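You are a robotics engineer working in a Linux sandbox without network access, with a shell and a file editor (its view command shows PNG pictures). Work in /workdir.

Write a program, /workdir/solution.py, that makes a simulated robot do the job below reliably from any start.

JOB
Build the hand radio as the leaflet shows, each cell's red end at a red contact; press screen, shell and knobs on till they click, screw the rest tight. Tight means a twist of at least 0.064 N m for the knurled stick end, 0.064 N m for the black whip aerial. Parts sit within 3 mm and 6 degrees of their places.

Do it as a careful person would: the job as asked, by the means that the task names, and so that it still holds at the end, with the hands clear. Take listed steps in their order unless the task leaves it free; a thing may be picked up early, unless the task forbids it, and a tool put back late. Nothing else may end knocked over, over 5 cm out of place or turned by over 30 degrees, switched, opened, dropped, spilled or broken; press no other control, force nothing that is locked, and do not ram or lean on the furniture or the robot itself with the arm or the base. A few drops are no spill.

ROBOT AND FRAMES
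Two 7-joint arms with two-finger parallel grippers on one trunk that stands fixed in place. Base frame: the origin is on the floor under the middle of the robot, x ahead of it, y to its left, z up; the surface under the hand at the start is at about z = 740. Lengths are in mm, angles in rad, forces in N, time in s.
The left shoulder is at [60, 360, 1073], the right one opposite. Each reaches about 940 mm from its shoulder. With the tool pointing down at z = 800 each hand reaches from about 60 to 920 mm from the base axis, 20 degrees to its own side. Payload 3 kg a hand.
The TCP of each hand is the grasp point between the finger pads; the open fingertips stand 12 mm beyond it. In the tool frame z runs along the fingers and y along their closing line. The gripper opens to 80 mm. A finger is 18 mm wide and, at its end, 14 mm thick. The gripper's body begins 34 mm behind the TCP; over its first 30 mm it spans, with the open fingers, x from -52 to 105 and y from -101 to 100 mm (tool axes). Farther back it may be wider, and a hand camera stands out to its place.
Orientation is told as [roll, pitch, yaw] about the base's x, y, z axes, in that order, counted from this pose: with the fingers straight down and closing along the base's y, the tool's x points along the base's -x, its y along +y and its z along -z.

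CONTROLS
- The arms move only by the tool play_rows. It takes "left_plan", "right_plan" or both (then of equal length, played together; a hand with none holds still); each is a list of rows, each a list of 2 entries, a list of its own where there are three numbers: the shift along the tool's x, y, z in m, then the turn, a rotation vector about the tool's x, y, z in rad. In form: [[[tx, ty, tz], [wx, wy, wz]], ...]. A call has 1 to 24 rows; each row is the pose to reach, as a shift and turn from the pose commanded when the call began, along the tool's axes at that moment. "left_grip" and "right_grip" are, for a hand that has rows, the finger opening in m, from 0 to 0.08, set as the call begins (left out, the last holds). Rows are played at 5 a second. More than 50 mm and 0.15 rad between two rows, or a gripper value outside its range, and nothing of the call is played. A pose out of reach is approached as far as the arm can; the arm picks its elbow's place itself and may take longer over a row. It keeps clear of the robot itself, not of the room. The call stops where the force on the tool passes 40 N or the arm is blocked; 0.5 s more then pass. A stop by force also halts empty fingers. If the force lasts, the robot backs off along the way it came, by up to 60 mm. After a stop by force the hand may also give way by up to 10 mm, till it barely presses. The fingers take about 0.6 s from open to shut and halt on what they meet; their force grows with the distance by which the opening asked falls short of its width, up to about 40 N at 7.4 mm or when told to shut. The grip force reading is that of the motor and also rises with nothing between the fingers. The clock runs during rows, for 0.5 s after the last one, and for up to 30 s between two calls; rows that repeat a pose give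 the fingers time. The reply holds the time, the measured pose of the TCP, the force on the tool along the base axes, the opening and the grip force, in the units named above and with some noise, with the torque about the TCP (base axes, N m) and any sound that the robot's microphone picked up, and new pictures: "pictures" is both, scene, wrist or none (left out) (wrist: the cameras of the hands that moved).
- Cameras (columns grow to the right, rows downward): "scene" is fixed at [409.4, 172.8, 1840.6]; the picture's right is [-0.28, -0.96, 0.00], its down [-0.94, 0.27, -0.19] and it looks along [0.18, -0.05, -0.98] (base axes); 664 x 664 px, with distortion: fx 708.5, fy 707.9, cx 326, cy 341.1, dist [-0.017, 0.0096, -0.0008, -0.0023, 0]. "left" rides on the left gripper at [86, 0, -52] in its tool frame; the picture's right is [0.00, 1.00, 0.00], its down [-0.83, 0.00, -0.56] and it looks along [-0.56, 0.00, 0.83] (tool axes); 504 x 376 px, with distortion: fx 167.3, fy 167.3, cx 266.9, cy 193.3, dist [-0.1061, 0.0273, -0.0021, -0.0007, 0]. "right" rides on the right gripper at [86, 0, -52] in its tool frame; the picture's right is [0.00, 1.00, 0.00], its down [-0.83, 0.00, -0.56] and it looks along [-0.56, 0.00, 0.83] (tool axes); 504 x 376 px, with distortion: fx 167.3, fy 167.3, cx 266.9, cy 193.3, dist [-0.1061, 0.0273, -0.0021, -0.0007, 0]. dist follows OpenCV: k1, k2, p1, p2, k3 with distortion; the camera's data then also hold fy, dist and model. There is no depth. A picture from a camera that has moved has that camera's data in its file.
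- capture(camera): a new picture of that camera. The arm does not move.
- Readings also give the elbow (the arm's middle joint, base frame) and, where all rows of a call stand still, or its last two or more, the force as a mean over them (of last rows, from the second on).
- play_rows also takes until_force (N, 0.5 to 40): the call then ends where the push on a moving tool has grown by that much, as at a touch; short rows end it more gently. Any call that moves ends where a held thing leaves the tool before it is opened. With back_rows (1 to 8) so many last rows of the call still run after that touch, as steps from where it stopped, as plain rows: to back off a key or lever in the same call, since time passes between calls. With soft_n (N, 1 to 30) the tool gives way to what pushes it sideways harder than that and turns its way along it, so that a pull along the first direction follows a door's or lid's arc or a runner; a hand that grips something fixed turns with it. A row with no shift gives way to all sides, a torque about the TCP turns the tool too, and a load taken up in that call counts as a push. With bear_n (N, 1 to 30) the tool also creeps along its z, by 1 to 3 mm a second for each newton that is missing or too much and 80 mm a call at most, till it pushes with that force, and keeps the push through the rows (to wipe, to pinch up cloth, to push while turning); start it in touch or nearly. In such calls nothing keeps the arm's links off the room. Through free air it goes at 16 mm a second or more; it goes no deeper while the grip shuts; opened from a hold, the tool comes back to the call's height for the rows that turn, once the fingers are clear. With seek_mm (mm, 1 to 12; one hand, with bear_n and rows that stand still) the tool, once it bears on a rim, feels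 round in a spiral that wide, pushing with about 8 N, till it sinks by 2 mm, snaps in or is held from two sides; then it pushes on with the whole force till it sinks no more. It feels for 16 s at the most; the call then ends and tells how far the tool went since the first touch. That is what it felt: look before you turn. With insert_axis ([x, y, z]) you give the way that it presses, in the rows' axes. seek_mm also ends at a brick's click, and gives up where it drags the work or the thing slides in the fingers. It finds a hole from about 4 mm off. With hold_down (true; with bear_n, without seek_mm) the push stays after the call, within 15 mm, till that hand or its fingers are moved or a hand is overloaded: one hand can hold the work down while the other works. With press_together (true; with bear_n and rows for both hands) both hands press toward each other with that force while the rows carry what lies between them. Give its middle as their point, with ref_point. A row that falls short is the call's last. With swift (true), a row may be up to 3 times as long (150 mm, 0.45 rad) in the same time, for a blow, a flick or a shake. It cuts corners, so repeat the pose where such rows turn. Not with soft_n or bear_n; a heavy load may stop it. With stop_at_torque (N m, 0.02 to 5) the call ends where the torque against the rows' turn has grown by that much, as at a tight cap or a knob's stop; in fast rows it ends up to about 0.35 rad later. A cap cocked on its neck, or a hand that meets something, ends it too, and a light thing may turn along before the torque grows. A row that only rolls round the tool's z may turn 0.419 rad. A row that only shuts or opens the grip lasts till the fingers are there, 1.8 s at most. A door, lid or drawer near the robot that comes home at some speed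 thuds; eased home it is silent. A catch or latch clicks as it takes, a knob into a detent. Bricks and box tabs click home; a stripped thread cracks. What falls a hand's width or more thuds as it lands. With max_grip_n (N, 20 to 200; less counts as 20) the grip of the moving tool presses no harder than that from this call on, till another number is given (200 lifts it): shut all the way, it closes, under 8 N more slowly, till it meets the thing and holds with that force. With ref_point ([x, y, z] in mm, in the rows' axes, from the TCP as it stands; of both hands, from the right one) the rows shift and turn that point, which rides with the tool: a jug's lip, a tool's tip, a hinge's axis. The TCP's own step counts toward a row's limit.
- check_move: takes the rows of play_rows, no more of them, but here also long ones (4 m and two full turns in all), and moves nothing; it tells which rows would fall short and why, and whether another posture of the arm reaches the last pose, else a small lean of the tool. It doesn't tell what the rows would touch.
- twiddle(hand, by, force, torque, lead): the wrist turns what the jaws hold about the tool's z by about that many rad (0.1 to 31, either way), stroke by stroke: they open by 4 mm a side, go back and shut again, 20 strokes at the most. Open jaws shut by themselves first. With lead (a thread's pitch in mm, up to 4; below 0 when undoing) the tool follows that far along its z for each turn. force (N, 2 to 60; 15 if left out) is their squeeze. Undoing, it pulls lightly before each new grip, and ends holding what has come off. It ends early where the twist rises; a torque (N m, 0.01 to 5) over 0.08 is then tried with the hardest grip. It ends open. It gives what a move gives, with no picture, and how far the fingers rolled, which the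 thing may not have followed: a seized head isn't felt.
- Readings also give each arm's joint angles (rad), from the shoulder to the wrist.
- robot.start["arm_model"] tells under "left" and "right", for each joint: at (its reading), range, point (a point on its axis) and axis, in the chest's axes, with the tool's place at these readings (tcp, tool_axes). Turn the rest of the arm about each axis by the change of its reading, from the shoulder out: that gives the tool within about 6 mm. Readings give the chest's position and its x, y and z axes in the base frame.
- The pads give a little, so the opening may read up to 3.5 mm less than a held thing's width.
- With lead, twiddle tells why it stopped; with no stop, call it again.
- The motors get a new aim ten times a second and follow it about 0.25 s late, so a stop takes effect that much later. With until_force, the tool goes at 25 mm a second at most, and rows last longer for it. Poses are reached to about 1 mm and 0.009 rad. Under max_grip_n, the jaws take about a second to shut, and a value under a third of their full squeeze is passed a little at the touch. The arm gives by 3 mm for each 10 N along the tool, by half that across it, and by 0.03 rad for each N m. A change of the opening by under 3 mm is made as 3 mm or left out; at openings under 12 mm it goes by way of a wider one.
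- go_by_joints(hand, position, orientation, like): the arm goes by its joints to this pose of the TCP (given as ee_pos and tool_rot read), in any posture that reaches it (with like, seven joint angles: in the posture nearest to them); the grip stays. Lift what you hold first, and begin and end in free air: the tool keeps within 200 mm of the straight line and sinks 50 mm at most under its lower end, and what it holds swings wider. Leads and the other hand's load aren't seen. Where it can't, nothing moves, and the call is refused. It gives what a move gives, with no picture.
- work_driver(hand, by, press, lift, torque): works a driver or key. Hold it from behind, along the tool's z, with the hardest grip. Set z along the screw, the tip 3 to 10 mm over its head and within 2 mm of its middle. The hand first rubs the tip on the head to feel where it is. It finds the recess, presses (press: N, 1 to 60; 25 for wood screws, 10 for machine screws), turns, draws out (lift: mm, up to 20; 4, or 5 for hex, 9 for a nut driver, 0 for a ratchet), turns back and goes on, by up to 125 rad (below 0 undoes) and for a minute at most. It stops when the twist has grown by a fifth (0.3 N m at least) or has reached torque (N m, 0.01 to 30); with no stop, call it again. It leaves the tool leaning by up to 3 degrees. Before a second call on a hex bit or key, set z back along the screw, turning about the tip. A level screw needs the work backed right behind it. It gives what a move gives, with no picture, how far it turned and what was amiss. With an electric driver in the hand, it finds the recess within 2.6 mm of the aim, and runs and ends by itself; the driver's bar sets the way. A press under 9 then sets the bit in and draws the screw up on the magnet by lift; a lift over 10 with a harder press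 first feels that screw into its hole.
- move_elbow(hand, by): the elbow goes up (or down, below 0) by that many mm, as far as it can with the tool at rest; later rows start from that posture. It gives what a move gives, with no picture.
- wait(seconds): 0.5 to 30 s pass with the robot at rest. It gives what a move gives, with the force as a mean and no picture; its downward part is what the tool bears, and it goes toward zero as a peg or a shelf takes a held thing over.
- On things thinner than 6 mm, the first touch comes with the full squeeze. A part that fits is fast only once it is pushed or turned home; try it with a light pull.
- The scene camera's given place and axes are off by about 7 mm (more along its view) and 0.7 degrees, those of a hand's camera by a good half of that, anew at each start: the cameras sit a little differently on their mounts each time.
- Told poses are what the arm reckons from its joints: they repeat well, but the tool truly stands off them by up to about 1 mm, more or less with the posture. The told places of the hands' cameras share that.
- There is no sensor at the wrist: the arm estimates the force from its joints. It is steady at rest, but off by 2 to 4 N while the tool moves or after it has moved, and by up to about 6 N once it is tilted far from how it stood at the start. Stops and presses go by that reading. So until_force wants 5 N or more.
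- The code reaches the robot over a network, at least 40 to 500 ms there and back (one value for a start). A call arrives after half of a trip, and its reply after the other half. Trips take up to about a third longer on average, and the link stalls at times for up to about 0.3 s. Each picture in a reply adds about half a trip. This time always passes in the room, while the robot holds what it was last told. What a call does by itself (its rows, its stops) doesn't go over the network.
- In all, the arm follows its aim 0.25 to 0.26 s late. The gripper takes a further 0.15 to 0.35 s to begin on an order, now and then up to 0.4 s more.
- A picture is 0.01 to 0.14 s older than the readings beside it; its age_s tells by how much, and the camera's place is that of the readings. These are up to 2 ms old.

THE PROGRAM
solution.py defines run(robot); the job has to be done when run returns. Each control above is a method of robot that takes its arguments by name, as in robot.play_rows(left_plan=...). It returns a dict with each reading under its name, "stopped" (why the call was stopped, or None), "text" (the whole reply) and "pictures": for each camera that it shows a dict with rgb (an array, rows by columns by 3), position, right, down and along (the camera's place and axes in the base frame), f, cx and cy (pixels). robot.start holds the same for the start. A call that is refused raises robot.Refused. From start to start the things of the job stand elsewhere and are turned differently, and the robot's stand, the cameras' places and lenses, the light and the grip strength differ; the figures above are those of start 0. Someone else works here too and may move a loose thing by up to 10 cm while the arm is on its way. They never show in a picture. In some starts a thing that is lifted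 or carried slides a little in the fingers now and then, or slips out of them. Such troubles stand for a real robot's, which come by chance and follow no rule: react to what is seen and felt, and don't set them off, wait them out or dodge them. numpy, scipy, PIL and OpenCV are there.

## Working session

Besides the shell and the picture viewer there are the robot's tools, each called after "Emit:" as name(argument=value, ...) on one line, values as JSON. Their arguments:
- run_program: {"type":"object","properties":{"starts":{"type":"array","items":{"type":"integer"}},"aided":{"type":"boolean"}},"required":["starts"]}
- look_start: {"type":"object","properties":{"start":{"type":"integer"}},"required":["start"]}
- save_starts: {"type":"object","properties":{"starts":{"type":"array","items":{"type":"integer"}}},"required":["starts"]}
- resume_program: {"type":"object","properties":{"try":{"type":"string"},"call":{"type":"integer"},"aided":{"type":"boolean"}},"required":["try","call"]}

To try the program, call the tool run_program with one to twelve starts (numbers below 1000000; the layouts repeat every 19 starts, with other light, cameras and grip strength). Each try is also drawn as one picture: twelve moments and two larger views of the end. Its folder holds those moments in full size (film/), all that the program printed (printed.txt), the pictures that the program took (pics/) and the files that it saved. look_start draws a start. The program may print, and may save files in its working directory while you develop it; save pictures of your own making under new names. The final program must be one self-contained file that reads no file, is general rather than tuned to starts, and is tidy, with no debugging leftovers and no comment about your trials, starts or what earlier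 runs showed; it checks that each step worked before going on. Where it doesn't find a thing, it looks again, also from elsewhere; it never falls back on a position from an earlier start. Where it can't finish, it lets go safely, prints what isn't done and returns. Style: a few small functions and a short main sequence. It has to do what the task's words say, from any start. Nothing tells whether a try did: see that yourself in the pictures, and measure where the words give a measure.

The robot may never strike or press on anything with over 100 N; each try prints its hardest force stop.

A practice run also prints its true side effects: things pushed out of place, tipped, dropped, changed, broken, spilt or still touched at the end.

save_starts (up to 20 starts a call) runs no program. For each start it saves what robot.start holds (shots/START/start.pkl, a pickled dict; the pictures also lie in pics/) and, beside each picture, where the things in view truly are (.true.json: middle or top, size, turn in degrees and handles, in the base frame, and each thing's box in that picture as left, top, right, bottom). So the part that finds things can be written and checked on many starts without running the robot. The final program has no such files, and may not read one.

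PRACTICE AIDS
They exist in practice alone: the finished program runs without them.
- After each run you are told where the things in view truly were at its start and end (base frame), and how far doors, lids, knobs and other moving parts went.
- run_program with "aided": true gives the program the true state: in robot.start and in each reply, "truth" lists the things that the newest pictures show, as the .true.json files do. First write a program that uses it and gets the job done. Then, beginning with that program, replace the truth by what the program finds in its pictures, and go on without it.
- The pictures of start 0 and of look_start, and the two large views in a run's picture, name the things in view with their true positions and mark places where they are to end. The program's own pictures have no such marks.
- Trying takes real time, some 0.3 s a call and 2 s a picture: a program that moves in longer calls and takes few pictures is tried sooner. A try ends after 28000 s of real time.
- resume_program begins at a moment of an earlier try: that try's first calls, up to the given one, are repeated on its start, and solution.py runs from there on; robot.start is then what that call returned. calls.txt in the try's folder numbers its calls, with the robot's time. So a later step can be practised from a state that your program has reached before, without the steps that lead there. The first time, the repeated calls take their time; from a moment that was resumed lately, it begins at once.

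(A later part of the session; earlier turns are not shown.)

```bash
cd /workdir; cat src/d_arm.py
```

```text
from c_see import *  # DEV


# ---------------------------------------------------------------- the arms

class Trouble(Exception):
    """A step did not go as planned."""


class Chain:
    """The joints of one arm."""

    def __init__(self, start, side):
        model = start["arm_model"][side]
        chest = pose(start["chest position"], np.transpose(start["chest axes"]))
        self.at = np.array(model["at"])
        self.low, self.high = np.transpose(model["range"])
        self.points = apply(chest, model["point"])
        self.axes = unit(np.array(model["axis"]) @ chest[:3, :3].T)
        self.tool = chest @ pose(model["tcp"], np.transpose(model["tool_axes"]))

    def forward(self, q):
        """For rows of joint angles: the tool's poses, and the points and directions of the axes."""
        T = np.tile(np.eye(4), (len(q), 1, 1))
        points, axes = np.empty((2, len(q), 7, 3))
        for k, (point, axis) in enumerate(zip(self.points, self.axes)):
            points[:, k], axes[:, k] = T[:, :3, :3] @ point + T[:, :3, 3], T[:, :3, :3] @ axis
            K, a = cross(np.eye(3), axis), (q[:, k] - self.at[k])[:, None, None]
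            step = np.tile(np.eye(4), (len(q), 1, 1))
            step[:, :3, :3] += np.sin(a) * K + (1 - np.cos(a)) * (K @ K)
            step[:, :3, 3] = point - step[:, :3, :3] @ point
            T = T @ step
        return T @ self.tool, points, axes

    def solve(self, goals, seeds=None):
        """For each pose the joint angles, with the elbow up, and how awkward they are (inf: out of reach)."""
        goals = np.reshape(goals, (-1, 4, 4))
        low, high = self.low + .12, self.high - .12
        low[3] = .62
        if seeds is None:
            way = goals[:, :2, 3] - self.points[0, :2]
            seeds = np.tile([0, .5, 0, 1.8, 0, .8, 0], (len(goals), 1))
            seeds[:, 0] = np.arctan2(way[:, 1], way[:, 0]) * self.axes[0, 2]
            tools, _, axes = self.forward(seeds)
            rest = goals[:, :3, :3] @ tools[:, :3, :3].transpose(0, 2, 1)
            quat = Rotation.from_matrix(rest).as_quat()
            spin = 2 * np.arctan2(np.sum(quat[:, :3] * axes[:, 6], 1), quat[:, 3])
            first = (low[6] + high[6]) / 2 - np.pi
            seeds[:, 6] = (spin - first) % (2 * np.pi) + first
        q = np.clip(np.broadcast_to(seeds, (len(goals), 7)), low, high)
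        for k in range(26):
            tools, points, axes = self.forward(q)
            miss = np.c_[(goals[:, :3, 3] - tools[:, :3, 3]) / 300, Rotation.from_matrix(
                goals[:, :3, :3] @ tools[:, :3, :3].transpose(0, 2, 1)).as_rotvec()]
            J = np.concatenate([cross(axes, tools[:, None, :3, 3] - points) / 300, axes], 2).transpose(0, 2, 1)
            free = np.where((q <= low) | (q >= high), .02, 1.) if k % 3 else np.ones_like(q)
            pull = -q * [0, 0, .5, 0, .05, 0, 0] * (k < 16) * free
            JW = J * free[:, None]
            gain = np.linalg.solve(JW @ J.transpose(0, 2, 1) + (.02 if k < 6 else 2e-4) * np.eye(6),
                                   miss[..., None] - J @ pull[..., None])
            step = pull + (JW.transpose(0, 2, 1) @ gain)[..., 0]
            q = np.clip(q + step / np.maximum(1, np.abs(step).max(1) / .5)[:, None], low, high)
        cramp = np.maximum(0, .3 - np.minimum(q - low, high - q)).sum(1) * 3 + .3 * np.abs(q[:, 2])
        cramp += 3 * np.maximum(0, .4 - q[:, 5])
        return q, np.where(norm(miss) < .003, cramp, np.inf)


def hand_clearance(bench, tool, cloud, opening, stroke=0., shifts=np.zeros((1, 3)), most=30.):
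    """How far the hand, at each of the shifts along its axes, stays from the bench and the cloud."""
    middles, halves = hand_boxes(opening, stroke)
    corners = (middles[:, None] + halves[:, None] * BOX_POINTS).reshape(-1, 3)
    gaps = bench.room(apply(tool, corners + shifts[:, None])).min(1)
    cloud = apply(inv(tool), cloud[norm(cloud - tool[:3, 3]) < 220])
    for middle, half in zip(middles, halves):
        near = cloud[np.all((cloud > middle - half + shifts.min(0) - most)
                            & (cloud < middle + half + shifts.max(0) + most), 1)]
        gaps = np.minimum(gaps, (np.abs(near - middle - shifts[:, None]) - half).max(2).min(1, initial=most))
    return gaps


def shaded(body, eye, points):
    """Whether an arm, given by points along its middle, stands between each point and the eye."""
    rays, body = unit(points - eye)[..., None, :], body - eye
    return np.any((norm(cross(rays, body)) < 72) & (np.sum(rays * body, -1) > 0), -1)


class Arm:
    """One arm with its hand and camera."""

    def __init__(self, robot, side, bench):
        self.robot, self.side, self.bench = robot, side, bench
        self.chain = Chain(robot.start, side)
        self.other = self.gains = self.held = self.hold = self.width = self.first_seen = None
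        self.bias, self.clicked = np.eye(4), False
        self.read(robot.start)
        self.aim, self.posture = self.tool, self.joints
        self.mount = inv(self.tool) @ camera_pose(robot.start["pictures"][side])
        self.home, self.parked = self.tool, self.body(self.joints)

    def read(self, reply):
        turn = Rotation.from_euler("xyz", reply[self.side + "_tool_rot"]).as_matrix()
        self.tool = inv(self.bias) @ pose(reply[self.side + "_ee_pos"], turn) @ DOWN
        self.joints, self.clock = np.array(reply[self.side + "_joint angles"]), reply["clock"]
        self.opening = reply[self.side + "_gripper_width"]
        self.force = np.array(reply[self.side + "_contact_force"])
        self.clicked |= any(word in str(reply.get("heard")) for word in ("snap", "click"))
        self.last = dict(stopped=reply["stopped"], text=reply["text"]) if "text" in reply else None  # DEV
        note("HEARD", reply.get("heard")) if reply.get("heard") else 0  # DEV
        if self.held:
            self.held.T = self.tool @ self.hold
            if "left the tool" in str(reply["stopped"]) or self.opening < min(self.width - 4, 8):
                part, self.held, self.aim = self.held, None, self.tool
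                self.bench.lose(part)
                raise Trouble(f"the {part.kind.name} slipped out of the fingers")
        return reply

    def play(self, poses, grip=None, **options):
        """Plays one call of rows through the given poses."""
        steps = [inv(self.aim) @ T for T in poses]
        options[self.side + "_plan"] = [[(T[:3, 3] / 1000).tolist(), rotvec(T).tolist()] for T in steps]
        if grip is not None:
            options[self.side + "_grip"] = float(np.clip(grip, 0, 80)) / 1000
        reply = self.read(self.robot.play_rows(**options))
        self.aim = self.tool if reply["stopped"] or "bear_n" in options or not self.is_at(poses[-1]) else poses[-1]
        return reply

    def follow(self, stops, step=48., **options):
        """Moves the tool straight from pose to pose."""
        rows = []
        for a, b in zip([self.aim] + stops, stops):
            way = np.r_[b[:3, 3] - a[:3, 3], rotvec(b @ inv(a))]
            n = int(max(norm(way[:3]) / step, norm(way[3:]) / .145)) + 1
            rows += [nudged(a, way * k / n) for k in range(1, n + 1)]
        for k in range(0, len(rows), 24):
            reply = self.play(rows[k:k + 24], **options)
            if self.aim is self.tool:
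                break
        return reply

    def line(self, goal, step=25., **options):
        return self.follow([goal], step, **options)

    def look(self, **options):
        picture = self.play([self.aim], pictures="wrist", **options)["pictures"][self.side]
        self.gains = white_balance(picture["rgb"]) if self.gains is None else self.gains
        picture = dict(picture, rgb=picture["rgb"] * (1 if self.gains is None else self.gains))
        return View(picture, self.tool @ self.mount, self.tool, self.opening)

    def jump(self, goal, joints):
        """Takes a posture by the joints, if the arm agrees to it."""
        told = self.bias @ goal @ DOWN
        with contextlib.suppress(self.robot.Refused):
            reply = self.read(self.robot.go_by_joints(
                hand=self.side, position=told[:3, 3].tolist(), like=joints.tolist(),
                orientation=Rotation.from_matrix(told[:3, :3]).as_euler("xyz").tolist()))
            self.aim = self.tool if reply["stopped"] else goal

    def relax(self):
        """Commands the pose that the tool has, so that it pushes no more."""
        self.jump(self.tool, self.joints)

    def body(self, joints):
        """Points along the middle of the upper arm, the forearm and the hand."""
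        (tool,), (points,), _ = self.chain.forward(joints[None])
        hand = apply(tool, [-207 * Z, -140 * Z, (0, 45, -70), (0, -45, -70), (50, 0, -50)])
        return np.r_[spread(points[1], points[3], 60), spread(points[3], points[4], 60), points[4:5], hand]

    def clearance(self, tool, cloud, joints):
        """How far the forearm and the wrist stay from the bench, the cloud and the other arm."""
        points = self.chain.forward(joints[None])[1][0]
        links = np.r_[spread(points[3], points[4], 60), points[4:5], apply(tool, [-207 * Z, -150 * Z])]
        return min(self.bench.room(links).min(), norm(links[:, None] - cloud[::8]).min(),
                   norm(links[:, None] - self.other.parked).min() - 85) - 68

    def choose_home(self, eye):
        """Picks a place to wait at, on the arm's own side, where it hides little of the bench from an eye."""
        points, bench = self.bench.table(40)[0].reshape(-1, 3), self.bench
        weights = np.exp(-norm(apply(inv(bench.tray), points) / [250, 400, np.inf]) ** 2)
        homes = [pose((x, y * np.sign(self.chain.points[0, 1]), bench.tray[2, 3] + z)) @ DOWN
                 for x in (250, 370, 500) for y in (300, 380, 460) for z in (250, 400, 550)]
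        options = [(np.average(shaded(self.body(q), eye, points), weights=weights) + .1 * cramp
                    + norm(np.abs(T[:3, 3]) - (330, 480, 1000)) / 6000, T, q)
                   for T, q, cramp in zip(homes, *self.chain.solve(homes))
                   if hand_clearance(bench, T, np.empty((0, 3)), 80) > 10]
        _, self.home, joints = min(options, key=lambda option: option[0])
        self.parked = self.body(joints)

    def margins(self, path, cloud):
        """How far the arm, the hand and its load stay from all else, for rows of joint angles."""
        tree, gaps = cKDTree(cloud), []
        for q, tool in zip(path, self.chain.forward(path)[0]):
            gap = min(self.clearance(tool, cloud, q), hand_clearance(self.bench, tool, cloud, self.opening)[0])
            if self.held:
                dots = self.held.kind.shape.dots
                load = apply(tool @ self.hold, dots[::len(dots) // 200 + 1])
                gap = min(gap, self.bench.room(load).min(), tree.query(load, distance_upper_bound=40)[0].min() - 3)
            gaps.append(gap)
        return np.array(gaps)

    def route(self, goal, joints):
        """The room to spare on a way to a goal, and its poses; it leads higher where the direct way is tight."""
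        cloud, best, start = self.bench.cloud(self.held), None, self.joints
        if np.abs(start - self.posture)[:6].max() > .7:
            start = self.chain.solve(self.tool, self.posture)[0][0]
        for rise, back in ((0, 0), (85, 0), (110, 0), (140, 0), (140, 30), (190, 90), (240, 180)):
            stops = [start]
            for T, q in ((self.tool, start), (goal, joints)) if rise else ():
                via = nudged(T, np.r_[-back * unit(T[:3, 3] - self.chain.points[0])[:2],
                                      max(0, self.bench.tray[2, 3] + rise - T[2, 3]), 0, 0, 0])
                stops.append(self.chain.solve(via, q)[0][0] if norm(via[:3, 3] - T[:3, 3]) > 1 else q)
            path = np.vstack([np.linspace(a, b, 40) for a, b in zip(stops, stops[1:] + [joints])])
            tools = self.chain.forward(path)[0]
            turns = Rotation.from_matrix(tools[:, :3, :3])
            rows = np.r_[0, np.cumsum(np.maximum(norm(np.diff(tools[:, :3, 3], axis=0)) / 42,
                                                 (turns[1:] * turns[:-1].inv()).magnitude() / .13))]
            path = np.transpose([np.interp(np.linspace(0, rows[-1], 3 * int(rows[-1]) + 7), rows, q) for q in path.T])
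            gaps = self.margins(path, cloud)
            spare = np.min(gaps - np.minimum(18, np.linspace(gaps[0], gaps[-1], len(gaps)) - 3))
            if best is None or spare > best[0] + 2:
                best = spare, path
            if spare > 0:
                break
        note("route", rise, best[0], len(best[1]) // 3) if best[0] < 0 else 0  # DEV
        return best[0], [*self.chain.forward(best[1][2:-1:3])[0], goal]

    def approach(self, goal, joints, least=-9):
        """Goes toward a pose, unless the way is too tight; gives whether the tool got there."""
        spare, poses = self.route(goal, joints)
        if spare > least:
            self.follow(poses)
            self.posture = joints
            note("posture", self.side, self.joints - joints) if np.abs(self.joints - joints).max() > .5 else 0  # DEV
        return self.is_at(goal)

    def travel(self, goal, joints=None):
        """Goes to a pose through free air, if need be by way of the waiting place."""
        self.other.park()
        joints = self.chain.solve(goal)[0][0] if joints is None else joints
        if not self.approach(goal, joints):
            note("DETOUR", self.side, self.tool[:3, 3], goal[:3, 3])  # DEV
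            self.park()
            if not self.approach(goal, joints):
                raise Trouble(f"the {self.side} arm did not get to where it was sent")

    def is_at(self, goal, within=6.5):
        return norm(self.tool[:3, 3] - goal[:3, 3]) < within and norm(rotvec(goal @ inv(self.tool))) < .03

    def park(self):
        """Goes to the waiting place and takes the usual posture there."""
        if not self.is_at(self.home):
            joints = self.chain.solve(self.home)[0][0]
            if not self.approach(self.home, joints, -np.inf):
                self.line(pose(Z * max(0, self.bench.tray[2, 3] + 200 - self.aim[2, 3])) @ self.aim)
            self.jump(self.home, joints)
```

```bash
cd /workdir; cat src/e_plan.py src/b_kit.py
```

```text
from d_arm import *  # DEV


# ---------------------------------------------------------------- planning

HOVER = 45
SPINS = np.arange(12) * np.pi / 6


def viewpoint(arm, target, radius, seen=(), like=None, near=95., but=None, along=None, firm=.35):
    """A pose like a given one from which the hand's camera sees a ball whole, from a new side or along a line."""
    like = arm.tool if like is None else like
    heading, options = np.arctan2(-like[1, 0], -like[0, 0]), []
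    for spin, tilt in itertools.product(heading + SPINS, (0, .3, .55)):
        turn = turned(Z * spin) @ turned(-Y * tilt) @ DOWN
        cost = norm(rotvec(turn @ inv(like))) * firm
        for ahead, aside, far in itertools.product((.1, .32, .55), (-.7, -.35, 0, .35, .7), (1, 1.3, 1.7, 2.3)):
            if abs(ahead - .32) + radius / (near * far) < .52 or (ahead == .32 and not aside):
                ray = turn[:3, :3] @ unit(np.array([-np.tan(ahead), aside, 1]))
                gain = min([1., *(np.arccos(min(1, ray @ r)) for r in seen)]) if along is None else 2 * ray @ along
                options.append((cost - 2 * gain + far + 4 * max(0, ray[2] + .66) + .1 * abs(aside),
                                target - near * far * ray - turn[:3, :3] @ arm.mount[:3, 3], turn))
    options.sort(key=lambda option: option[0])
    cloud, others = arm.bench.cloud(), arm.bench.cloud(but)
    others = others[(norm(others - target) < 130) & (norm(others - target) > radius)]
    for k in range(0, len(options), 120):
        poses = [pose(at, turn[:3, :3]) for _, at, turn in options[k:k + 120]]
        for T, q, cramp in zip(poses, *arm.chain.solve(poses)):
            if cramp < 1 and min(arm.clearance(T, cloud, q), hand_clearance(arm.bench, T, cloud, arm.opening)) > 16:
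                sight = spread(target, apply(T, arm.mount[:3, 3]), 6)
                if but is None or k > 300 or norm(sight[:, None] - others).min(initial=99) > 7:
                    return T, q
    raise Trouble("there is no place to look from")


class Grip:
    """A way to lay the fingers on a part: their axes in its frame, and the shifts that the TCP may take."""

    def __init__(self, part, solid, closing, pitch):
        low, high = solid.low, solid.high
        middle = (low.mean(0) + high.mean(0)) / 2
        along = turned(closing * pitch)[:3, :3] @ unit(cross(closing, cross(closing, part.T[2, :3])))
        self.part, self.solid, self.width = part, solid, np.ptp(np.r_[low, high] @ closing)
        self.frame = pose(middle, np.transpose([cross(closing, along), closing, along]))
        self.pick = part.T @ self.frame
        self.shifts = None

    def prepare(self, bench, cloud):
        """Weighs the shifts by how well the pads hold there and how clear the hand stays."""
        solid, closing = self.solid, self.frame[:3, 1]
        flat = not solid.is_round or abs(closing[2]) > .5
        patch = spread(solid.low.mean(0), solid.high.mean(0), 1)
        if flat:
            patch = np.array([p[:3] for p in solid.skin(1.4) if p[3:] @ closing > .99])
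        patch = apply(inv(self.frame), patch)
        shifts = np.array([(x, 0, z) for x in np.arange(-22, 23, 1.) for z in np.arange(-26, 12, 1.)])
        shifts = shifts[(shifts[:, 0] % 2 == 0) | (self.width < 13)]
        on = patch - shifts[:, None]
        touch = np.clip(np.minimum(9 - np.abs(on[..., 0]), np.minimum(12 - on[..., 2], on[..., 2] + 9)) / 3, 0, 1)
        share = touch.sum(1) / (65 if flat else 12)
        shifts, touch, share = (a[share > .3] for a in (shifts, touch, share))
        self.centres = apply(self.frame, touch @ patch / touch.sum(1)[:, None])
        off_middle = np.abs(touch @ patch[:, 0] / touch.sum(1) - shifts[:, 0])
        self.costs, self.shifts = 2 * np.maximum(0, 1 - share) + .4 / (1 + share) + .02 * off_middle, shifts
        own = apply(inv(self.frame), self.part.kind.shape.dots)
        own = own[(np.abs(own[:, 1]) > self.width / 2 + 1) | (own[:, 2] < shifts[:, 2].min(initial=12) - 9)]
        if len(shifts):
            self.weigh(hand_clearance(bench, self.pick, apply(self.pick, own), self.width + 2, 10, shifts, 3), 1, 1.5)
        if len(self.shifts):
            self.weigh(hand_clearance(bench, self.pick, cloud, self.width, 6, self.shifts, 3), .8, 2.5)

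    def weigh(self, gaps, least, ample):
        self.costs = self.costs + .25 * np.maximum(0, ample - gaps)
        self.shifts, self.costs, self.centres = (a[gaps > least] for a in (self.shifts, self.costs, self.centres))

    def best_hold(self, goal, bench, cloud):
        """The cost, and the part's pose in the hand, of the best shift for setting it down at a goal."""
        if self.shifts is None:
            self.prepare(bench, cloud)
        if not len(self.shifts):
            return np.inf, None
        gaps = hand_clearance(bench, goal @ self.frame, cloud, self.width, 4, self.shifts, 2)
        lever = norm(((self.centres - self.part.kind.shape.middle) @ goal[:3, :3].T)[:, :2])
        costs = np.where(gaps > .3, self.costs + lever / 25 + .3 * np.maximum(0, 1.5 - gaps), np.inf)
        return costs.min(), inv(self.frame @ pose(self.shifts[costs.argmin()]))


def grips(part, solid):
    """The grips that come at a solid of a part from above, with the fingers closing about level."""
    T, closings = part.T, [X, Y, -X, -Y]
    if solid.is_round:
        level = unit(cross(T[2, :3], Z)) if lean(T) > .02 else X
        closings = [level, -level] if lean(T) > .2 else [turned(Z * spin)[:3, :3] @ level for spin in SPINS]
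    pitches = np.arange(-10, 11) * np.pi / 36 if lean(T) > .5 else np.arange(-4, 5) * np.pi / 18
    found = [Grip(part, solid, c, pitch) for c in closings + [Z, -Z] if abs(T[2, :3] @ c) < .42
             for pitch in pitches + upright_pitch(T, c, lean(T) < .5)]
    return [grip for grip in found if grip.pick[2, 2] < -.6 and grip.width < 70]


def upright_pitch(T, closing, wanted):
    """The pitch at which a grip runs along the axis of a part that leans."""
    return wanted * np.arcsin(cross(unit(cross(closing, cross(closing, T[2, :3]))), -Z * np.sign(T[2, 2])) @ closing)


class Carry:
    """A plan: which arm takes a part how, and where to."""

    def __init__(self, cost, arm, grip, hold, goal):
        self.cost, self.arm, self.hold, self.goal = cost, arm, hold, goal
        self.part, self.width = grip.part, grip.width


def plan_carry(part, handle, goals_for, arms):
    """The cheapest way to carry a part to one of the goals, with costs, that each grip has; None if none."""
    bench, options, plans = arms[0].bench, [], []
    cloud = bench.cloud(part)
    candidates = [(grip, goals) for grip in grips(part, handle) for goals in [goals_for(grip)] if goals]
    for arm in arms if candidates else ():
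        cramps = reach_costs(arm, [grip.pick for grip, _ in candidates], cloud)
        options += [(cost + cramp + .6 * lean(grip.pick) + .08 * np.arccos(np.clip(
            grip.pick[:3, 1] @ (goal @ grip.frame)[:3, 1], -1, 1)), arm, grip, goal)
            for (grip, goals), cramp in zip(candidates, cramps) if cramp < np.inf for cost, goal in goals]
    options.sort(key=lambda option: option[0])
    while options and (not plans or options[0][0] < min(plan.cost for plan in plans) - .4) and len(plans) < 30:
        options = [option for option in options if option[2].shifts is None or len(option[2].shifts)]
        batch, options = options[:60], options[60:]
        for arm in arms:
            mine = [option for option in batch if option[1] is arm]
            for (cost, _, grip, goal), cramp in zip(mine, reach_costs(arm, [o[3] @ o[2].frame for o in mine], cloud)):
                best = min((plan.cost for plan in plans), default=np.inf)
                extra, hold = grip.best_hold(goal, bench, cloud) if cost + cramp < best - .1 else (np.inf, None)
                if cost + cramp + extra < best:
                    extra += max(reach_costs(arm, [part.T @ inv(hold), goal @ inv(hold)], cloud))
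                plans += [Carry(cost + cramp + extra, arm, grip, hold, goal)] * int(extra < np.inf)
    return min(plans, key=lambda plan: plan.cost, default=None)


def reach_costs(arm, tools, cloud):
    """How awkward it is for an arm to come down to each pose; inf where it cannot."""
    if not tools:
        return []
    joints, low = arm.chain.solve([pose(Z * 8) @ T for T in tools])
    high = arm.chain.solve([pose(Z * (HOVER + 12)) @ T for T in tools], joints)[1]
    return [cost if cost < 2 and arm.clearance(T, cloud, q) > 5 else np.inf
            for T, q, cost in zip(tools, joints, np.maximum(low, high))]


def seat_goals(kind, seat, most_lean):
    """For each grip, the ways to end in a seat with the hand nearly upright."""
    def goals(grip):
        ends = [seat @ twin for twin in kind.twins[::1 + (kind.fold == ROUND)]] if lean(seat) < 1 else [seat]
        if lean(seat) > 1 and kind.fold == ROUND:
            roll = np.arctan2(*-seat[2, 1::-1]) - np.arctan2(*grip.frame[1::-1, 2])
            ends = [seat @ turned(Z * roll)] * int(kind is not CELL or abs(grip.frame[2, 1]) < .5)
        return [(3 * lean(end @ grip.frame), end) for end in ends if (end @ grip.frame)[2, 2] < -np.cos(most_lean)]
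    return goals


def rest_goals(kind, up, spot, bench, askew):
    """For each grip, the ways to set the part down at a spot, with `up` on top or at most `askew` off it."""
    def goals(grip):
        found, wanted = [], up @ grip.frame[:3, :3]
        for off, drop in itertools.product((0, .09, -.09, .17, -.17, .26, -.26), (.3, 3) if askew else (.3,)):
            tilt = np.arctan2(wanted[0], -wanted[2]) + off
            if abs(off) <= askew and abs(wanted[1]) < .1 and abs(tilt) < .93:
                T = turned(Y * tilt) @ DOWN @ inv(grip.frame)
                T = pose(spot - apply(T, kind.shape.middle)) @ T
                T = pose(Z * (drop - bench.hover(kind.shape, T))) @ T
                found += [(4 * abs(off) + .1 * drop + .6 * abs(tilt), pose(spot, Z * spin) @ pose(-spot) @ T)
                          for spin in SPINS]
        return found
    return goals


def free_spots(bench, part):
    """A few clear and level places for setting a part down, the best first."""
    x, y = np.meshgrid(np.arange(-300., 100, 12), np.arange(-420., 420, 12))
    points = apply(bench.tray, np.c_[x.ravel(), y.ravel(), 0 * x.ravel()])
    points[:, 2] = bench.ground(points)
    radius = part.kind.shape.size / 2
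    room = cKDTree(bench.cloud(part)[:, :2]).query(points[:, :2])[0] - radius
    level = bench.ground(points, radius + 12) == bench.ground(points, -radius - 12)
    costs = np.where(level & (room > 28), norm(points[:, :2] - [480, 0]) / 120 - np.minimum(room, 75) / 40, np.inf)
    spots = []
    while len(spots) < 3 and costs.min() < np.inf:
        spots.append(points[costs.argmin()])
        costs[norm(points - spots[-1]) < 60] = np.inf
    return spots


def on_ground(kind, T, spot, bench):
    """The pose in which a part, turned about as T is, rests level at a spot."""
    T = levelled(kind, T)[0]
    T = pose(spot - apply(T, kind.shape.middle)) @ T
    return pose(-Z * bench.hover(kind.shape, T)) @ T


def plan_seat(part, goal, arms):
    """A plan to take a part straight to its seat."""
    most_lean = .02 if part.kind in (KNOB, *SCREWED) else .2
    return plan_carry(part, part.kind.handles[0], seat_goals(part.kind, goal, most_lean), arms)


def plan_upright(part, handle, arms):
    """A plan to set a part down nearer to the robot and the right way up; one that is upside down, on its side."""
    bench, up = arms[0].bench, part.T[2, :3]
    wanted = [unit(up * [1, 1, 0] + 1e-3 * X)] if part.kind is CELL else [Z] if up[2] > -.5 else [X, Y, -X, -Y]
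    for top, spot in itertools.product(wanted, free_spots(bench, part)):
        plan = plan_carry(part, handle, rest_goals(part.kind, top, spot, bench, .27 * (top @ up < .8)), arms)
        if plan:
            return plan


def plan_shift(part, handle, arms):
    """A plan to set a part down as it lies, at a place and so turned that it can be righted from there."""
    bench, now, fallback = arms[0].bench, part.T, None
    for spot in free_spots(bench, part):
        rests = [on_ground(part.kind, turned(Z * spin) @ now, spot, bench) for spin in SPINS]
        for rest in sorted(rests, key=lambda T: T[0, 2]):
            plan = plan_carry(part, handle, seat_goals(part.kind, pose(.3 * Z) @ rest, .9), arms)
            part.T, fallback = rest, fallback or plan
            handy = plan and plan_upright(part, part.kind.handles[0], arms)
            part.T = now
            if handy:
                return plan
    return fallback


def plan_rest(part, arms):
    """A plan to set a part down somewhere else, if it can be, in a better way."""
    plans = (planner(part, handle, arms) for handle in part.kind.handles for planner in (plan_upright, plan_shift))
    return next(filter(None, plans), None)
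from a_geom import *  # DEV


# ---------------------------------------------------------------- the kit
# Seats are told in the tray's frame: its origin is on the mat under the middle of the lower shell,
# x runs from the cells to the aerial, y to the left.

class Kind:
    """A sort of part: its shape, symmetry and ways to rest. It is gripped by its first solid, or else by a spare."""

    def __init__(self, name, shape, fold, rests, *spare, lifts=(0,), trust=1.):
        self.name, self.shape, self.fold, self.lifts = name, shape, fold, lifts
        self.trust = trust * min(1, shape.size / 40) ** .2  # small and plain shapes may fit a picture by chance
        self.handles = shape.solids[0], *spare
        colour = max(sorted(set(shape.colours)), key=list(shape.colours).count)
        self.telltale = None if colour in ("steel", "silver", "khaki") else colour
        self.twins = [turned(Z * 2 * np.pi * k / fold) for k in range(fold)]
        self.rests = [swing(unit(np.array(up, float)), Z) for up in rests]

    def apart(self, A, B):
        """About how far two poses of such a part lie from each other."""
        middle, turn = self.shape.middle, A[:3, :3].T @ B[:3, :3]
        cosine = turn[2, 2] if self.fold == ROUND else max(np.sum(turn * twin[:3, :3]) - 1 for twin in self.twins) / 2
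        return norm(apply(A, middle) - apply(B, middle)) + np.arccos(np.clip(cosine, -1, 1)) * self.shape.size / 2


def gimbal(colour):
    return Kind(colour + " gimbal", Shape(
        box(43.6, 43.6, 0, 25, colour), rod(38, 25, 31.3, colour), rod(31, 31.3, 31.4, "any"),
        rod(6.5, 31.4, 38.4, "any"), rod(4, 38.4, 47.4, "steel"), gap=3), 4, [Z, X], rod(38, 25, 31.3, colour))


ROUND = 24
CELL = Kind("cell", Shape(rod(18, 0, 56.4, "teal"), rod(18, 56.4, 64, "red"), rod(14.5, -.1, 0, "any"),
                          rod(8, 64, 64.6, "any")), ROUND, [X])
SENDER = Kind("sender", Shape(box(15.6, 35.6, 0, 23.6, "steel"), rod(8, 23.6, 31.6, "brass"),
                              rod(5.8, 31.6, 40.4, "brass")), 2, [Z, X, Y, (.94, 0, -.34)], rod(7, 23.6, 40, "brass"))
SPEAKER = Kind("speaker", Shape(rod(17.8, 0, 17.5, "black"), rod(18, 15, 17.6, "steel")), ROUND, [Z, X, -Z])
BOARD = Kind("board", Shape(box(14, 30, 1.4, 10.4, "any", x=13), box(62, 42, 0, 1.4, "green", corner=2.5),
                            box(6, 17.5, 1.4, 9.6, "black", x=-10)), 1, [Z], lifts=(0, 7))
SCREEN = Kind("screen", Shape(box(27.6, 39.6, 15, 24, "black"), box(14, 26, 0, 15, "black"),
                              box(23, 35, 24, 24.1, "mint")), 2, [Z, X, Y, (.9, 0, .43), (0, .9, .43), -Z],
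              box(14, 26, 0, 15, "black"))
POT = Kind("pot", Shape(box(17.8, 21.8, 0, 21.6, "khaki"), rod(6, 23.5, 37, "steel"), rod(8.4, 21.6, 23.5, "steel"),
                        rod(6, 37, 42, "steel", taper=.4)), 2, [Z, X, Y], rod(6, 23.5, 37, "steel"))
RED_GIMBAL, BLUE_GIMBAL = gimbal("red"), gimbal("blue")
SHELL = Kind("upper shell", Shape(
    box(19.4, 12, 23.6, 40, "white", x=20.8), box(120.3, 176.3, 0, 23.6, "white", corner=9),
    box(29, 41, 23.6, 23.7, "any", x=-9), rod(13, 23.6, 23.7, "any", x=45),
    *(rod(d, 23.6, 23.7, "any", x, i * y) for d, x, y in ((39, 0, 50), (9, 42, 58)) for i in (1, -1)), gap=4), 1, [Z])
KNOB = Kind("knob", Shape(rod(19.9, 0, 13.9, "orange"), rod(6, -.1, 0, "bore"), gap=2), ROUND, [Z, X, -Z])
STICK = Kind("stick end", Shape(rod(11.5, 0, 17.1, "silver"), rod(4.4, -.1, 0, "bore"), gap=1.6), ROUND, [X, Z, -Z],
             trust=.83)
AERIAL = Kind("aerial", Shape(
    rod(12.4, 46, 60, "black"), rod(12.4, 13, 46, "black"), rod(10.4, 0, 13, "any"),
    rod(12.4, 60, 77.5, "black", taper=.83), rod(10.3, 77.5, 81, "black", taper=.73)), ROUND, [Z, X],
    rod(12.4, 13, 60, "black"))

CLICKED, SCREWED = (SCREEN, SHELL, KNOB), (STICK, AERIAL)
DULL = [AERIAL, SCREEN, SPEAKER, SENDER, POT, POT, STICK, STICK]
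STOCK = [SHELL, RED_GIMBAL, BLUE_GIMBAL, BOARD, CELL, CELL, KNOB, KNOB] + DULL

MAT = box(280, 780, -9, 0, "mat")
TABLE_Z = -9
TABLE = box(790, 1220, -40, TABLE_Z, "wood", x=-20, y=15)
LEAFLET = Shape(box(2, 420, 0, 297, "white"), gap=15)
LEAFLET_AT = pose((168, 0, -5), Y * np.pi / 6)
POCKETS = [(0, 50, 22.4, 22.4, 10.4, 12.6), (0, -50, 22.4, 22.4, 10.4, 12.6), (42, 58, 9.4, 11.4, 7.4, 11.6),
           (42, -58, 9.4, 11.4, 7.4, 11.6), (45, 0, 8.4, 18.4, 7.4, 12.5)]
SIGNS = list(itertools.product((1, -1), repeat=2))
BRACKETS = [box(*size, 4, top, "mark", x + i * (hx + 2.4 - size[0] / 2), y + j * (hy + 2.4 - size[1] / 2))
            for x, y, hx, hy, arm, top in POCKETS for i, j in SIGNS for size in ((arm, 2.4), (2.4, arm))]
GUARDS = [box(2.4, 6, 4, 16.5, "mark", -44 + i * 10.65, j * y) for i, j in SIGNS for y in (24.5, 72.5)]
POSTS = [rod(6.7, 4, 8.5, "mark", 1.5 + i * 25.5, i * 14) for i in (1, -1)] + [rod(22.7, 4, 10.7, "mark", x=-43)]
MARKS = Shape(*BRACKETS, *GUARDS, *POSTS, tops=True)
TRAY = Shape(*MARKS.solids, box(120, 176, 0, 4, "grey", corner=8),
             *(box(3, 170, 4, 11.4, "grey", x=i * 58.5) for i in (1, -1)),
             *(box(114, 3, 4, 11.4, "grey", y=i * 86.5) for i in (1, -1)),
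             *(box(12, 2.4, 4, 20, "grey", -44, i * y) for i in (1, -1) for y in (14.3, 82.7)),
             *(box(3, 10, 4, 16, "grey", x, i * y) for i in (1, -1) for x, y in ((55.5, 30), (-55.5, 59))),
             *(box(10, 3, 4, 16, "grey", 0, i * 83.5) for i in (1, -1)))
HOLDERS = Shape(*(box(4, 6, 0, 11, "wood", x + i * 11.5, 305 + j * 25) for x in (-61, -106) for i, j in SIGNS),
                *(rod(3, 0, 9, "black", -110, y) for y in (-172, -214)),
                *(box(6, 36, 0, 6, "wood", x, 165) for x in (-39, 1)),
                *(box(8, 40, 0, 6, "wood", x=i * 64.5) for i in (1, -1)),
                *(box(30, 8, 0, 6, "wood", y=i * 92.5) for i in (1, -1)))


class Part:
    """One part, where it was last seen."""

    def __init__(self, kind, T, score):
        self.kind, self.T, self.score, self.seated = kind, T, score, False

    def overlaps(self, other):
        return np.mean(other.kind.shape.depth(apply(inv(other.T) @ self.T, self.kind.shape.dots)) < 1) > .15

    @property
    def middle(self):
        return apply(self.T, self.kind.shape.middle)


class Bench:
    """What stands on the table."""

    def __init__(self, tray):
        self.tray, self.leaflet, self.parts = tray, tray @ LEAFLET_AT, []
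        self.scene, self.clues = None, []

    def lose(self, part):
        """Forgets where a part is, and keeps the spot under it as a clue."""
        self.parts.remove(part)
        self.clues.append(np.r_[part.middle[:2], self.ground(part.middle) + 9])

    def loose(self):
        return [part for part in self.parts if not part.seated]

    def missing(self):
        kinds = list(STOCK)
        for part in self.parts:
            kinds.remove(part.kind)
        return kinds

    def ground(self, points, margin=0.):
        """The height of the mat or the table under each point."""
        p = np.abs(apply(inv(self.tray), points)[..., :2])
        return self.tray[2, 3] + np.where(np.all(p < MAT.low[0, :2] + margin, -1), 0, TABLE_Z)

    def hover(self, shape, T, shifts=np.zeros(3)):
        """How far a thing, at each of the shifts, is above the ground under it."""
        points = apply(T, shape.dots)
        low = points[np.argsort(points[:, 2])[:np.sum(points[:, 2] < points[:, 2].min() - TABLE_Z)]]
        points = low[::len(low) // 60 + 1] + shifts[..., None, :]
        return np.min(points[..., 2] - self.ground(points, -1), -1)

    def perch(self, spot, radius):
        """How high above the mat the radio reaches around a spot."""
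        points = np.vstack([apply(T, shape.dots) for shape, T in [(TRAY, self.tray), *self.seated()]])
        return np.max(points[norm((points - spot)[:, :2]) < radius, 2] - self.tray[2, 3], initial=0)

    def seated(self):
        return [(part.kind.shape, part.T) for part in self.parts if part.seated]

    def covered(self, part):
        """Whether another part lies over much of this one."""
        points, sky = apply(part.T, part.kind.shape.dots), part.middle + 1000 * Z
        return any(other.kind.shape.hides(apply(inv(other.T), points), apply(inv(other.T), sky)).mean() > .25
                   for other in self.parts if other is not part)

    def from_leaflet(self, points):
        p = apply(inv(self.leaflet), points)
        return np.maximum(-p[..., 0] - 1, np.maximum(np.abs(p[..., 1]) - 210, p[..., 2] - 297))

    def room(self, points):
        """The distance of each point from the leaflet, the walls, and the ground with what may yet stand on it."""
        unknown = max((kind.shape.corners[:, 2].max() for kind in self.missing()), default=0)
        walls = np.min(TABLE.low[0, :2] + 25 - apply(inv(self.tray), points)[..., :2], -1)
        return np.min([points[..., 2] - self.ground(points, 1.5) - unknown, self.from_leaflet(points) - 4, walls], 0)

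    def table(self, gap):
        """A grid of points a little above the table, the mat and the radio, and which of them are not too far out."""
        x, y = np.meshgrid(*(np.arange(a, b, gap) for a, b in zip(TABLE.low[2, :2], TABLE.low[0, :2])), indexing="ij")
        points = apply(self.tray, np.stack([x, y, 0 * x], -1))
        points[..., 2] = self.ground(points) + 9
        over = (np.abs(x) < 62) & (np.abs(y) < 90)
        points[over, 2] += [.7 * self.perch(point, 8) for point in points[over]]
        return points, (self.from_leaflet(points) > 8) & (x < 300) & (np.abs(y - 15) < 590)

    def things(self, but=None):
        """The shapes and poses of all that stands up from the mat and the table."""
        fixed = [(TRAY, self.tray), (HOLDERS, self.tray), (LEAFLET, self.leaflet)]
        return fixed + [(part.kind.shape, part.T) for part in self.parts if part is not but]

    def neighbours(self, point, but=None):
        return [(shape, T) for shape, T in self.things(but)
                if norm(apply(T, shape.middle) - point) < 65 + shape.size / 2]

    def cloud(self, but=None):
        return np.vstack([apply(T, shape.dots) for shape, T in self.things(but)])
```

```bash
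cd /workdir; cat src/f_find.py; ls runs | tail -8; ls runs/*027* | head -30
```

```text
from e_plan import *  # DEV


# ---------------------------------------------------------------- looking about

LOOKOUTS = [(-250, 140), (-230, 350), (-60, 400), (70, 380), (130, 270), (-80, 190), (60, 110)]
SURE, LIKELY = .28, .17


def set_up(robot):
    """Both arms, at a bench as first guessed from the mat."""
    bench = Bench(pose((700, 0, 740 - TABLE_Z)))
    left, right = arms = [Arm(robot, side, bench) for side in ("left", "right")]
    left.other, right.other = right, left
    views = [View(picture, camera_pose(picture)) for picture in robot.start["pictures"].values()]
    tray, eye = find_mat(views, 740), np.array(robot.start["pictures"]["scene"]["position"])
    if tray is None:
        for arm in arms:
            arm.choose_home(eye)
            arm.park()
        picture = robot.capture(camera="scene")["pictures"]["scene"]
        tray = find_mat(views + [View(picture, camera_pose(picture))] + [arm.look() for arm in arms], 740)
    if tray is None:
        raise Trouble("the mat was not found")
    bench.tray, bench.leaflet = tray, tray @ LEAFLET_AT
    for arm in arms:
        arm.choose_home(eye)
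    return arms


def look_at(arm, target, radius, **wishes):
    arm.travel(*viewpoint(arm, target, radius, **wishes))
    return arm.look()


def tray_views(arm, near):
    """Views of the tray with the hand turned and tilted in several ways."""
    middle, views = apply(arm.bench.tray, 10 * Z), []
    way = middle - arm.chain.points[0]
    for spin, tilt in ((-1.5, 0), (0, .55), (0, 0), (1.5, 0))[::1 if arm.side == "left" else -1]:
        like = turned(Z * (np.arctan2(way[1], way[0]) + spin)) @ turned(-Y * tilt) @ DOWN
        views.append(look_at(arm, middle, near * .42, like=like, near=near, firm=3))
    return views


def tune(arm, views, distant):
    """Finds from views of the empty tray how the camera sits on the hand and how the arm's reckoning is off."""
    tray, mount, share = calibrate(views, arm.bench.tray, distant)
    note("tune", arm.side, tray[:3, 3], rotvec(tray)[2], (inv(arm.mount) @ mount)[:3, 3], share)  # DEV
    if share < .45:
        raise Trouble("the lower shell was not found")
    if arm.side == "left":
        arm.bench.tray = tray
    back = pose(arm.bench.tray[:3, 3] - tray[:3, 3])
    arm.mount, arm.bias, arm.tool, arm.aim = mount, arm.bias @ inv(back), back @ arm.tool, back @ arm.aim
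    for view in views + distant:
        view.tool = back @ view.tool
        view.camera = view.tool @ mount


def scan(arm, spots):
    """Views from above some spots of the tray's frame, told for the left arm."""
    views, bench = [], arm.bench
    for x, y in spots:
        at = apply(bench.tray, (x, y if arm.side == "left" else -y, 130))
        poses = [pose(at, -Y * tilt) @ DOWN for tilt in (0, .2, .4, .6)]
        for T, q, cramp in zip(poses, *arm.chain.solve(poses)):
            if cramp < 1 and hand_clearance(bench, T, bench.cloud(), 80) > 12:
                with contextlib.suppress(Trouble):
                    arm.travel(T, q)
                    views.append(arm.look())
                break
    return views


def nearest_arm(arms, point):
    """The arm that reaches a point with most ease."""
    return min(arms, key=lambda arm: abs(norm(point - arm.chain.points[0]) - 620) + .15 * norm(point - arm.tool[:3, 3]))


def inspect(arms, target, radius, count, but=None):
    """Close views of a ball from different sides."""
    arm, views = nearest_arm(arms, target), []
    for _ in range(count):
        rays = [unit(target - view.eye) for view in views]
        views.append(look_at(arm, target, radius, seen=rays, but=but, near=max(90, 1.7 * radius)))
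    return views


def best_of(parts):
    return max(parts, key=lambda part: part.score)


def match_any(kind, spot, views, bench, but=None):
    """The best fit of a part near a spot, at rest in a usual way or else tumbled."""
    found = match(kind, spot, views, bench, but)
    if found.score < 1.2 * SURE or bench.perch(spot, kind.shape.size / 2):
        found = best_of([found, match(kind, spot, views, bench, but, tumbled_guesses)])
    return found


def identify(kind, spot, views, arms, search):
    """The missing part that best fits what lies at a spot; where the views leave doubt, the hand looks closer."""
    bench = arms[0].bench
    found = match(kind, spot, [] if kind in DULL else views, bench)
    if found.score < SURE:
        with contextlib.suppress(Trouble):
            close = inspect(arms, spot, kind.shape.size / 2 + 16, 2)
            kinds = [k for k in dict.fromkeys(bench.missing()) if k is kind or {k, kind} <= set(DULL)]
            found = best_of(search(k, spot, close, bench) for k in kinds)
            if found.score < 1.5 * SURE and norm((found.middle - spot)[:2]) > 6:
                found = best_of([found, *(match(k, found.middle, close, bench) for k in kinds)])
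    note("identify", kind.name, spot, [(found.kind.name, round(float(found.score), 2))])  # DEV
    return found


def admit(parts, least, bench):
    """Adds to the known parts those that are missing, fit at least so well and clash with none; gives how many."""
    count = len(bench.parts)
    for part in sorted(parts, key=lambda part: -part.score):
        if part.score > least and part.kind in bench.missing() and not any(map(part.overlaps, bench.parts)):
            bench.parts.append(part)
    return len(bench.parts) - count


def take_stock(views, arms, least=SURE, search=match, most_misses=6):
    """Finds in some views the parts that are not known yet, if they fit at least so well."""
    bench = arms[0].bench
    survey, tried = Survey(views, bench), {kind.telltale: [] for kind in STOCK}
    for kind in dict.fromkeys(bench.missing()):
        misses = 0
        while kind in bench.missing() and misses < most_misses:
            spot = survey.spot(kind, tried[kind.telltale])
            if spot is None:
                break
            tried[kind.telltale].append(spot)
            if admit([identify(kind, spot, views, arms, search)], least, bench):
                survey.explain(bench.parts[-1].kind.shape, bench.parts[-1].T)
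            else:
                misses += 1


def search_bench(arms):
    """Looks all over the bench from new places till no part is missing; parts in doubt are sought anew."""
    bench = arms[0].bench
    for shift, least, search in ((35, SURE, match), (-35, SURE, match_any), (0, LIKELY, match_any)):
        if bench.missing():
            views = [view for arm in arms for view in scan(arm, np.add(LOOKOUTS, (-20, shift)))]
            bench.parts = [part for part in bench.parts if part.seated or search is match or part.score > 1.2 * SURE]
            take_stock(views, arms, least, search)


def get_bearings(arms):
    """Finds the tray, the leaflet and all parts, and tunes both cameras."""
    bench, views = arms[0].bench, {}
    for arm in arms:
        views[arm] = tray_views(arm, 175), scan(arm, LOOKOUTS)
        tune(arm, *views[arm])
    everything = [view for near, distant in views.values() for view in near + distant]
    bench.leaflet = find_leaflet(everything, bench)
    take_stock(everything, arms)
    for arm, (near, distant) in views.items():
        tune(arm, near + tray_views(arm, 110), distant)
    search_bench(arms)
    bench.scene = aligned(scene_view(arms), bench)


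def scene_view(arms):
    """The scene camera's view of the bench, with both arms out of the way."""
    for arm in arms:
        arm.park()
    picture, last = arms[0].robot.capture(camera="scene")["pictures"]["scene"], arms[0].bench.scene
    return View(picture, last.camera if last else camera_pose(picture))


def hollowness(part, views, end):
    """For each view that faces one end (1 or -1) of a round part: how much darker than its rim the middle shows."""
    shape = part.kind.shape
    centre, normal = apply(part.T, Z * shape.middle[2] * (1 + end)), part.T[:3, 2] * end
    ring = np.c_[np.cos(SPINS), np.sin(SPINS), 0 * SPINS] @ part.T[:3, :3].T
    shades = [[np.log(view.colours(centre + ring * r).mean(1) + 10) for r in (.8, shape.corners[:, 0].max() * .72)]
              for view in views if unit(view.eye - centre) @ normal > .45 and view.shows(centre)]
    return [np.median(rim) - np.mean(middle) for middle, rim in shades]


def find_bore(part, views, arms):
    """Turns a knob's or stick end's pose over if its bore is at the other end."""
    for end in (1, -1):
        if part.T[2, 2] * end > -.3 and not hollowness(part, views, end):
            ray = unit(-part.T[:3, 2] * end - .6 * Z)
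            views = views + [look_at(nearest_arm(arms, part.middle), part.middle, 16, near=80, but=part, along=ray)]
    part.T = judge(part.kind, part.T, views, arms[0].bench, part).T
    top, foot = (np.mean(hollowness(part, views, end) or .25) for end in (1, -1))
    note("bore", part.kind.name, lean(part.T), *(np.array(hollowness(part, views, end)) for end in (1, -1)))  # DEV
    if top > foot:
        part.T = part.T @ pose(2 * part.kind.shape.middle * Z, X * np.pi)


def locate(part, arms, margin=1.):
    """Measures a part from close by; a new pose must fit better by the margin. One that is not there is lost."""
    bench, kind = arms[0].bench, part.kind
    views = inspect(arms, part.middle, kind.shape.size / 2 + 6, 2, but=part)
    found = judge(kind, part.T, views, bench, part)
    if found.score < 1.2 * SURE:
        search = match_any if bench.perch(part.middle, kind.shape.size / 2) else match
        other = search(kind, part.middle, views, bench, part)
        found = other if other.score > margin * found.score or found.score < LIKELY else found
    note("locate", kind.name, found.score, found.middle, kind.apart(found.T, part.T), lean(found.T))  # DEV
    if found.score < LIKELY:
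        bench.lose(part)
        raise Trouble(f"the {kind.name} is not where it was")
    part.T, part.score = found.T, max(part.score, found.score)
    if kind in (STICK, KNOB):
        find_bore(part, views, arms)


def find_lost(spots, arms):
    """Looks for lost parts at some spots, then around these, and then all over."""
    bench, doubtful, seen = arms[0].bench, [], []
    for spot in spots:
        with contextlib.suppress(Trouble):
            kinds = list(dict.fromkeys(bench.missing()))
            views = kinds and inspect(arms, spot, max(kind.shape.size for kind in kinds) / 2 + 16, 3)
            found = [match_any(kind, spot, views, bench) for kind in kinds]
            note("lost", [(p.kind.name, round(float(p.score), 2), p.middle, p.T[2, :3]) for p in found]) if found else 0  # DEV
            admit(found, SURE, bench)
            doubtful, seen = doubtful + found, seen + views
    if bench.missing():
        take_stock(seen, arms, SURE, match_any, 3)
    admit(doubtful, LIKELY, bench)
    search_bench(arms)


def keep_track(arms):
    """Finds the parts again that were lost or have moved since the scene camera's last view."""
    bench, view = arms[0].bench, scene_view(arms)
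    change = changes(bench.scene, view)
    for part in bench.loose():
        if lookup(change, view.project(apply(part.T, part.kind.shape.dots))).mean() > .15:
            note("stirred", part.kind.name, lookup(change, view.project(apply(part.T, part.kind.shape.dots))).mean())  # DEV
            with contextlib.suppress(Trouble):
                locate(part, arms)
    if bench.missing():
        find_lost(changed_spots(change, view, bench) + bench.clues, arms)
    bench.scene, bench.clues = view, []
    if bench.missing():
        raise Trouble(f"the {bench.missing()[0].name} was not found")
027_start229
027_start230
027_start231
027_start232
027_start233
027_start234
027_start235
028_start235
runs/027_start224:
calls.txt
film
film.png
pics
printed.txt
solution.py

runs/027_start225:
calls.txt
film
film.png
pics
printed.txt
solution.py

runs/027_start226:
calls.txt
film
film.png
pics
printed.txt
solution.py

runs/027_start227:
calls.txt
film
film.png
pics
printed.txt
```

```bash
cd /workdir; for s in 228 235 230; do echo == $s; cat runs/027_start$s/printed.txt | cut -c1-200 | head -40; done; grep -n "twiddle" runs/027_start235/calls.txt | cut -c1-330; sed -n 1,60p src/a_geom.py
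```

```text
== 228
Trying again: the sender has slid in the fingers.
Trying again: the screen did not go in.
Trying again: the board is not where it was.
Trying again: the board was not found.
Trying again: the board was not found.
Trying again: the board was not found.
Trying again: the board was not found.
Trying again: the board was not found.
Trying again: the board was not found.
Trying again: the board was not found.
Stopped: the board was not found.
Not fitted: board, screen, pot, pot, red gimbal, blue gimbal, upper shell, knob, knob, stick end, stick end, aerial.
== 235
Trying again: the sender has slid in the fingers.
Trying again: the fingers met something beside the stick end.
Trying again: the fingers met something beside the stick end.
Trying again: the fingers met something beside the stick end.
Trying again: the fingers met something beside the stick end.
Trying again: the fingers met something beside the stick end.
Trying again: the fingers met something beside the stick end.
Trying again: the fingers met something beside the stick end.
Stopped: the stick end is not fast yet.
Not fitted: stick end, aerial.
== 230
The radio is built.
525:525 1193.3 s twiddle
526:526 1253.0 s twiddle
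527:527 1295.5 s twiddle
782:782 1999.8 s twiddle
783:783 2070.2 s twiddle
784:784 2133.9 s twiddle
785:785 2198.3 s twiddle
"""Builds the hand radio. Lengths are in mm, angles in rad, poses are 4 x 4 matrices."""
import contextlib
import itertools

import cv2
import numpy as np
from scipy.spatial import cKDTree
from scipy.spatial.transform import Rotation

cv2.setNumThreads(1)
X, Y, Z = np.eye(3)


def note(*words):  # DEV
    pass  # DEV


# ---------------------------------------------------------------- geometry

def pose(at=(0, 0, 0), turn=(0, 0, 0)):
    """A pose from a point and a rotation vector or matrix."""
    T = np.eye(4)
    turn = np.asarray(turn, float)
    T[:3, :3] = turn if turn.ndim == 2 else cv2.Rodrigues(turn)[0]
    T[:3, 3] = at
    return T


def turned(vector):
    return pose(turn=vector)


def inv(T):
    return pose(-T[:3, 3] @ T[:3, :3], T[:3, :3].T)


def apply(T, points):
    return np.asarray(points) @ T[:3, :3].T + T[:3, 3]


def rotvec(T):
    return Rotation.from_matrix(T[:3, :3]).as_rotvec()


def norm(v):
    return np.sqrt(np.sum(np.square(v), -1))


def cross(a, b):
    a, b = np.asarray(a), np.asarray(b)
    return a[..., [1, 2, 0]] * b[..., [2, 0, 1]] - a[..., [2, 0, 1]] * b[..., [1, 2, 0]]


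def unit(v):
    return v / (norm(v)[..., None] + 1e-12)


def swing(a, b):
    """The shortest turn that takes direction a to direction b."""
    axis = cross(a, b)
```

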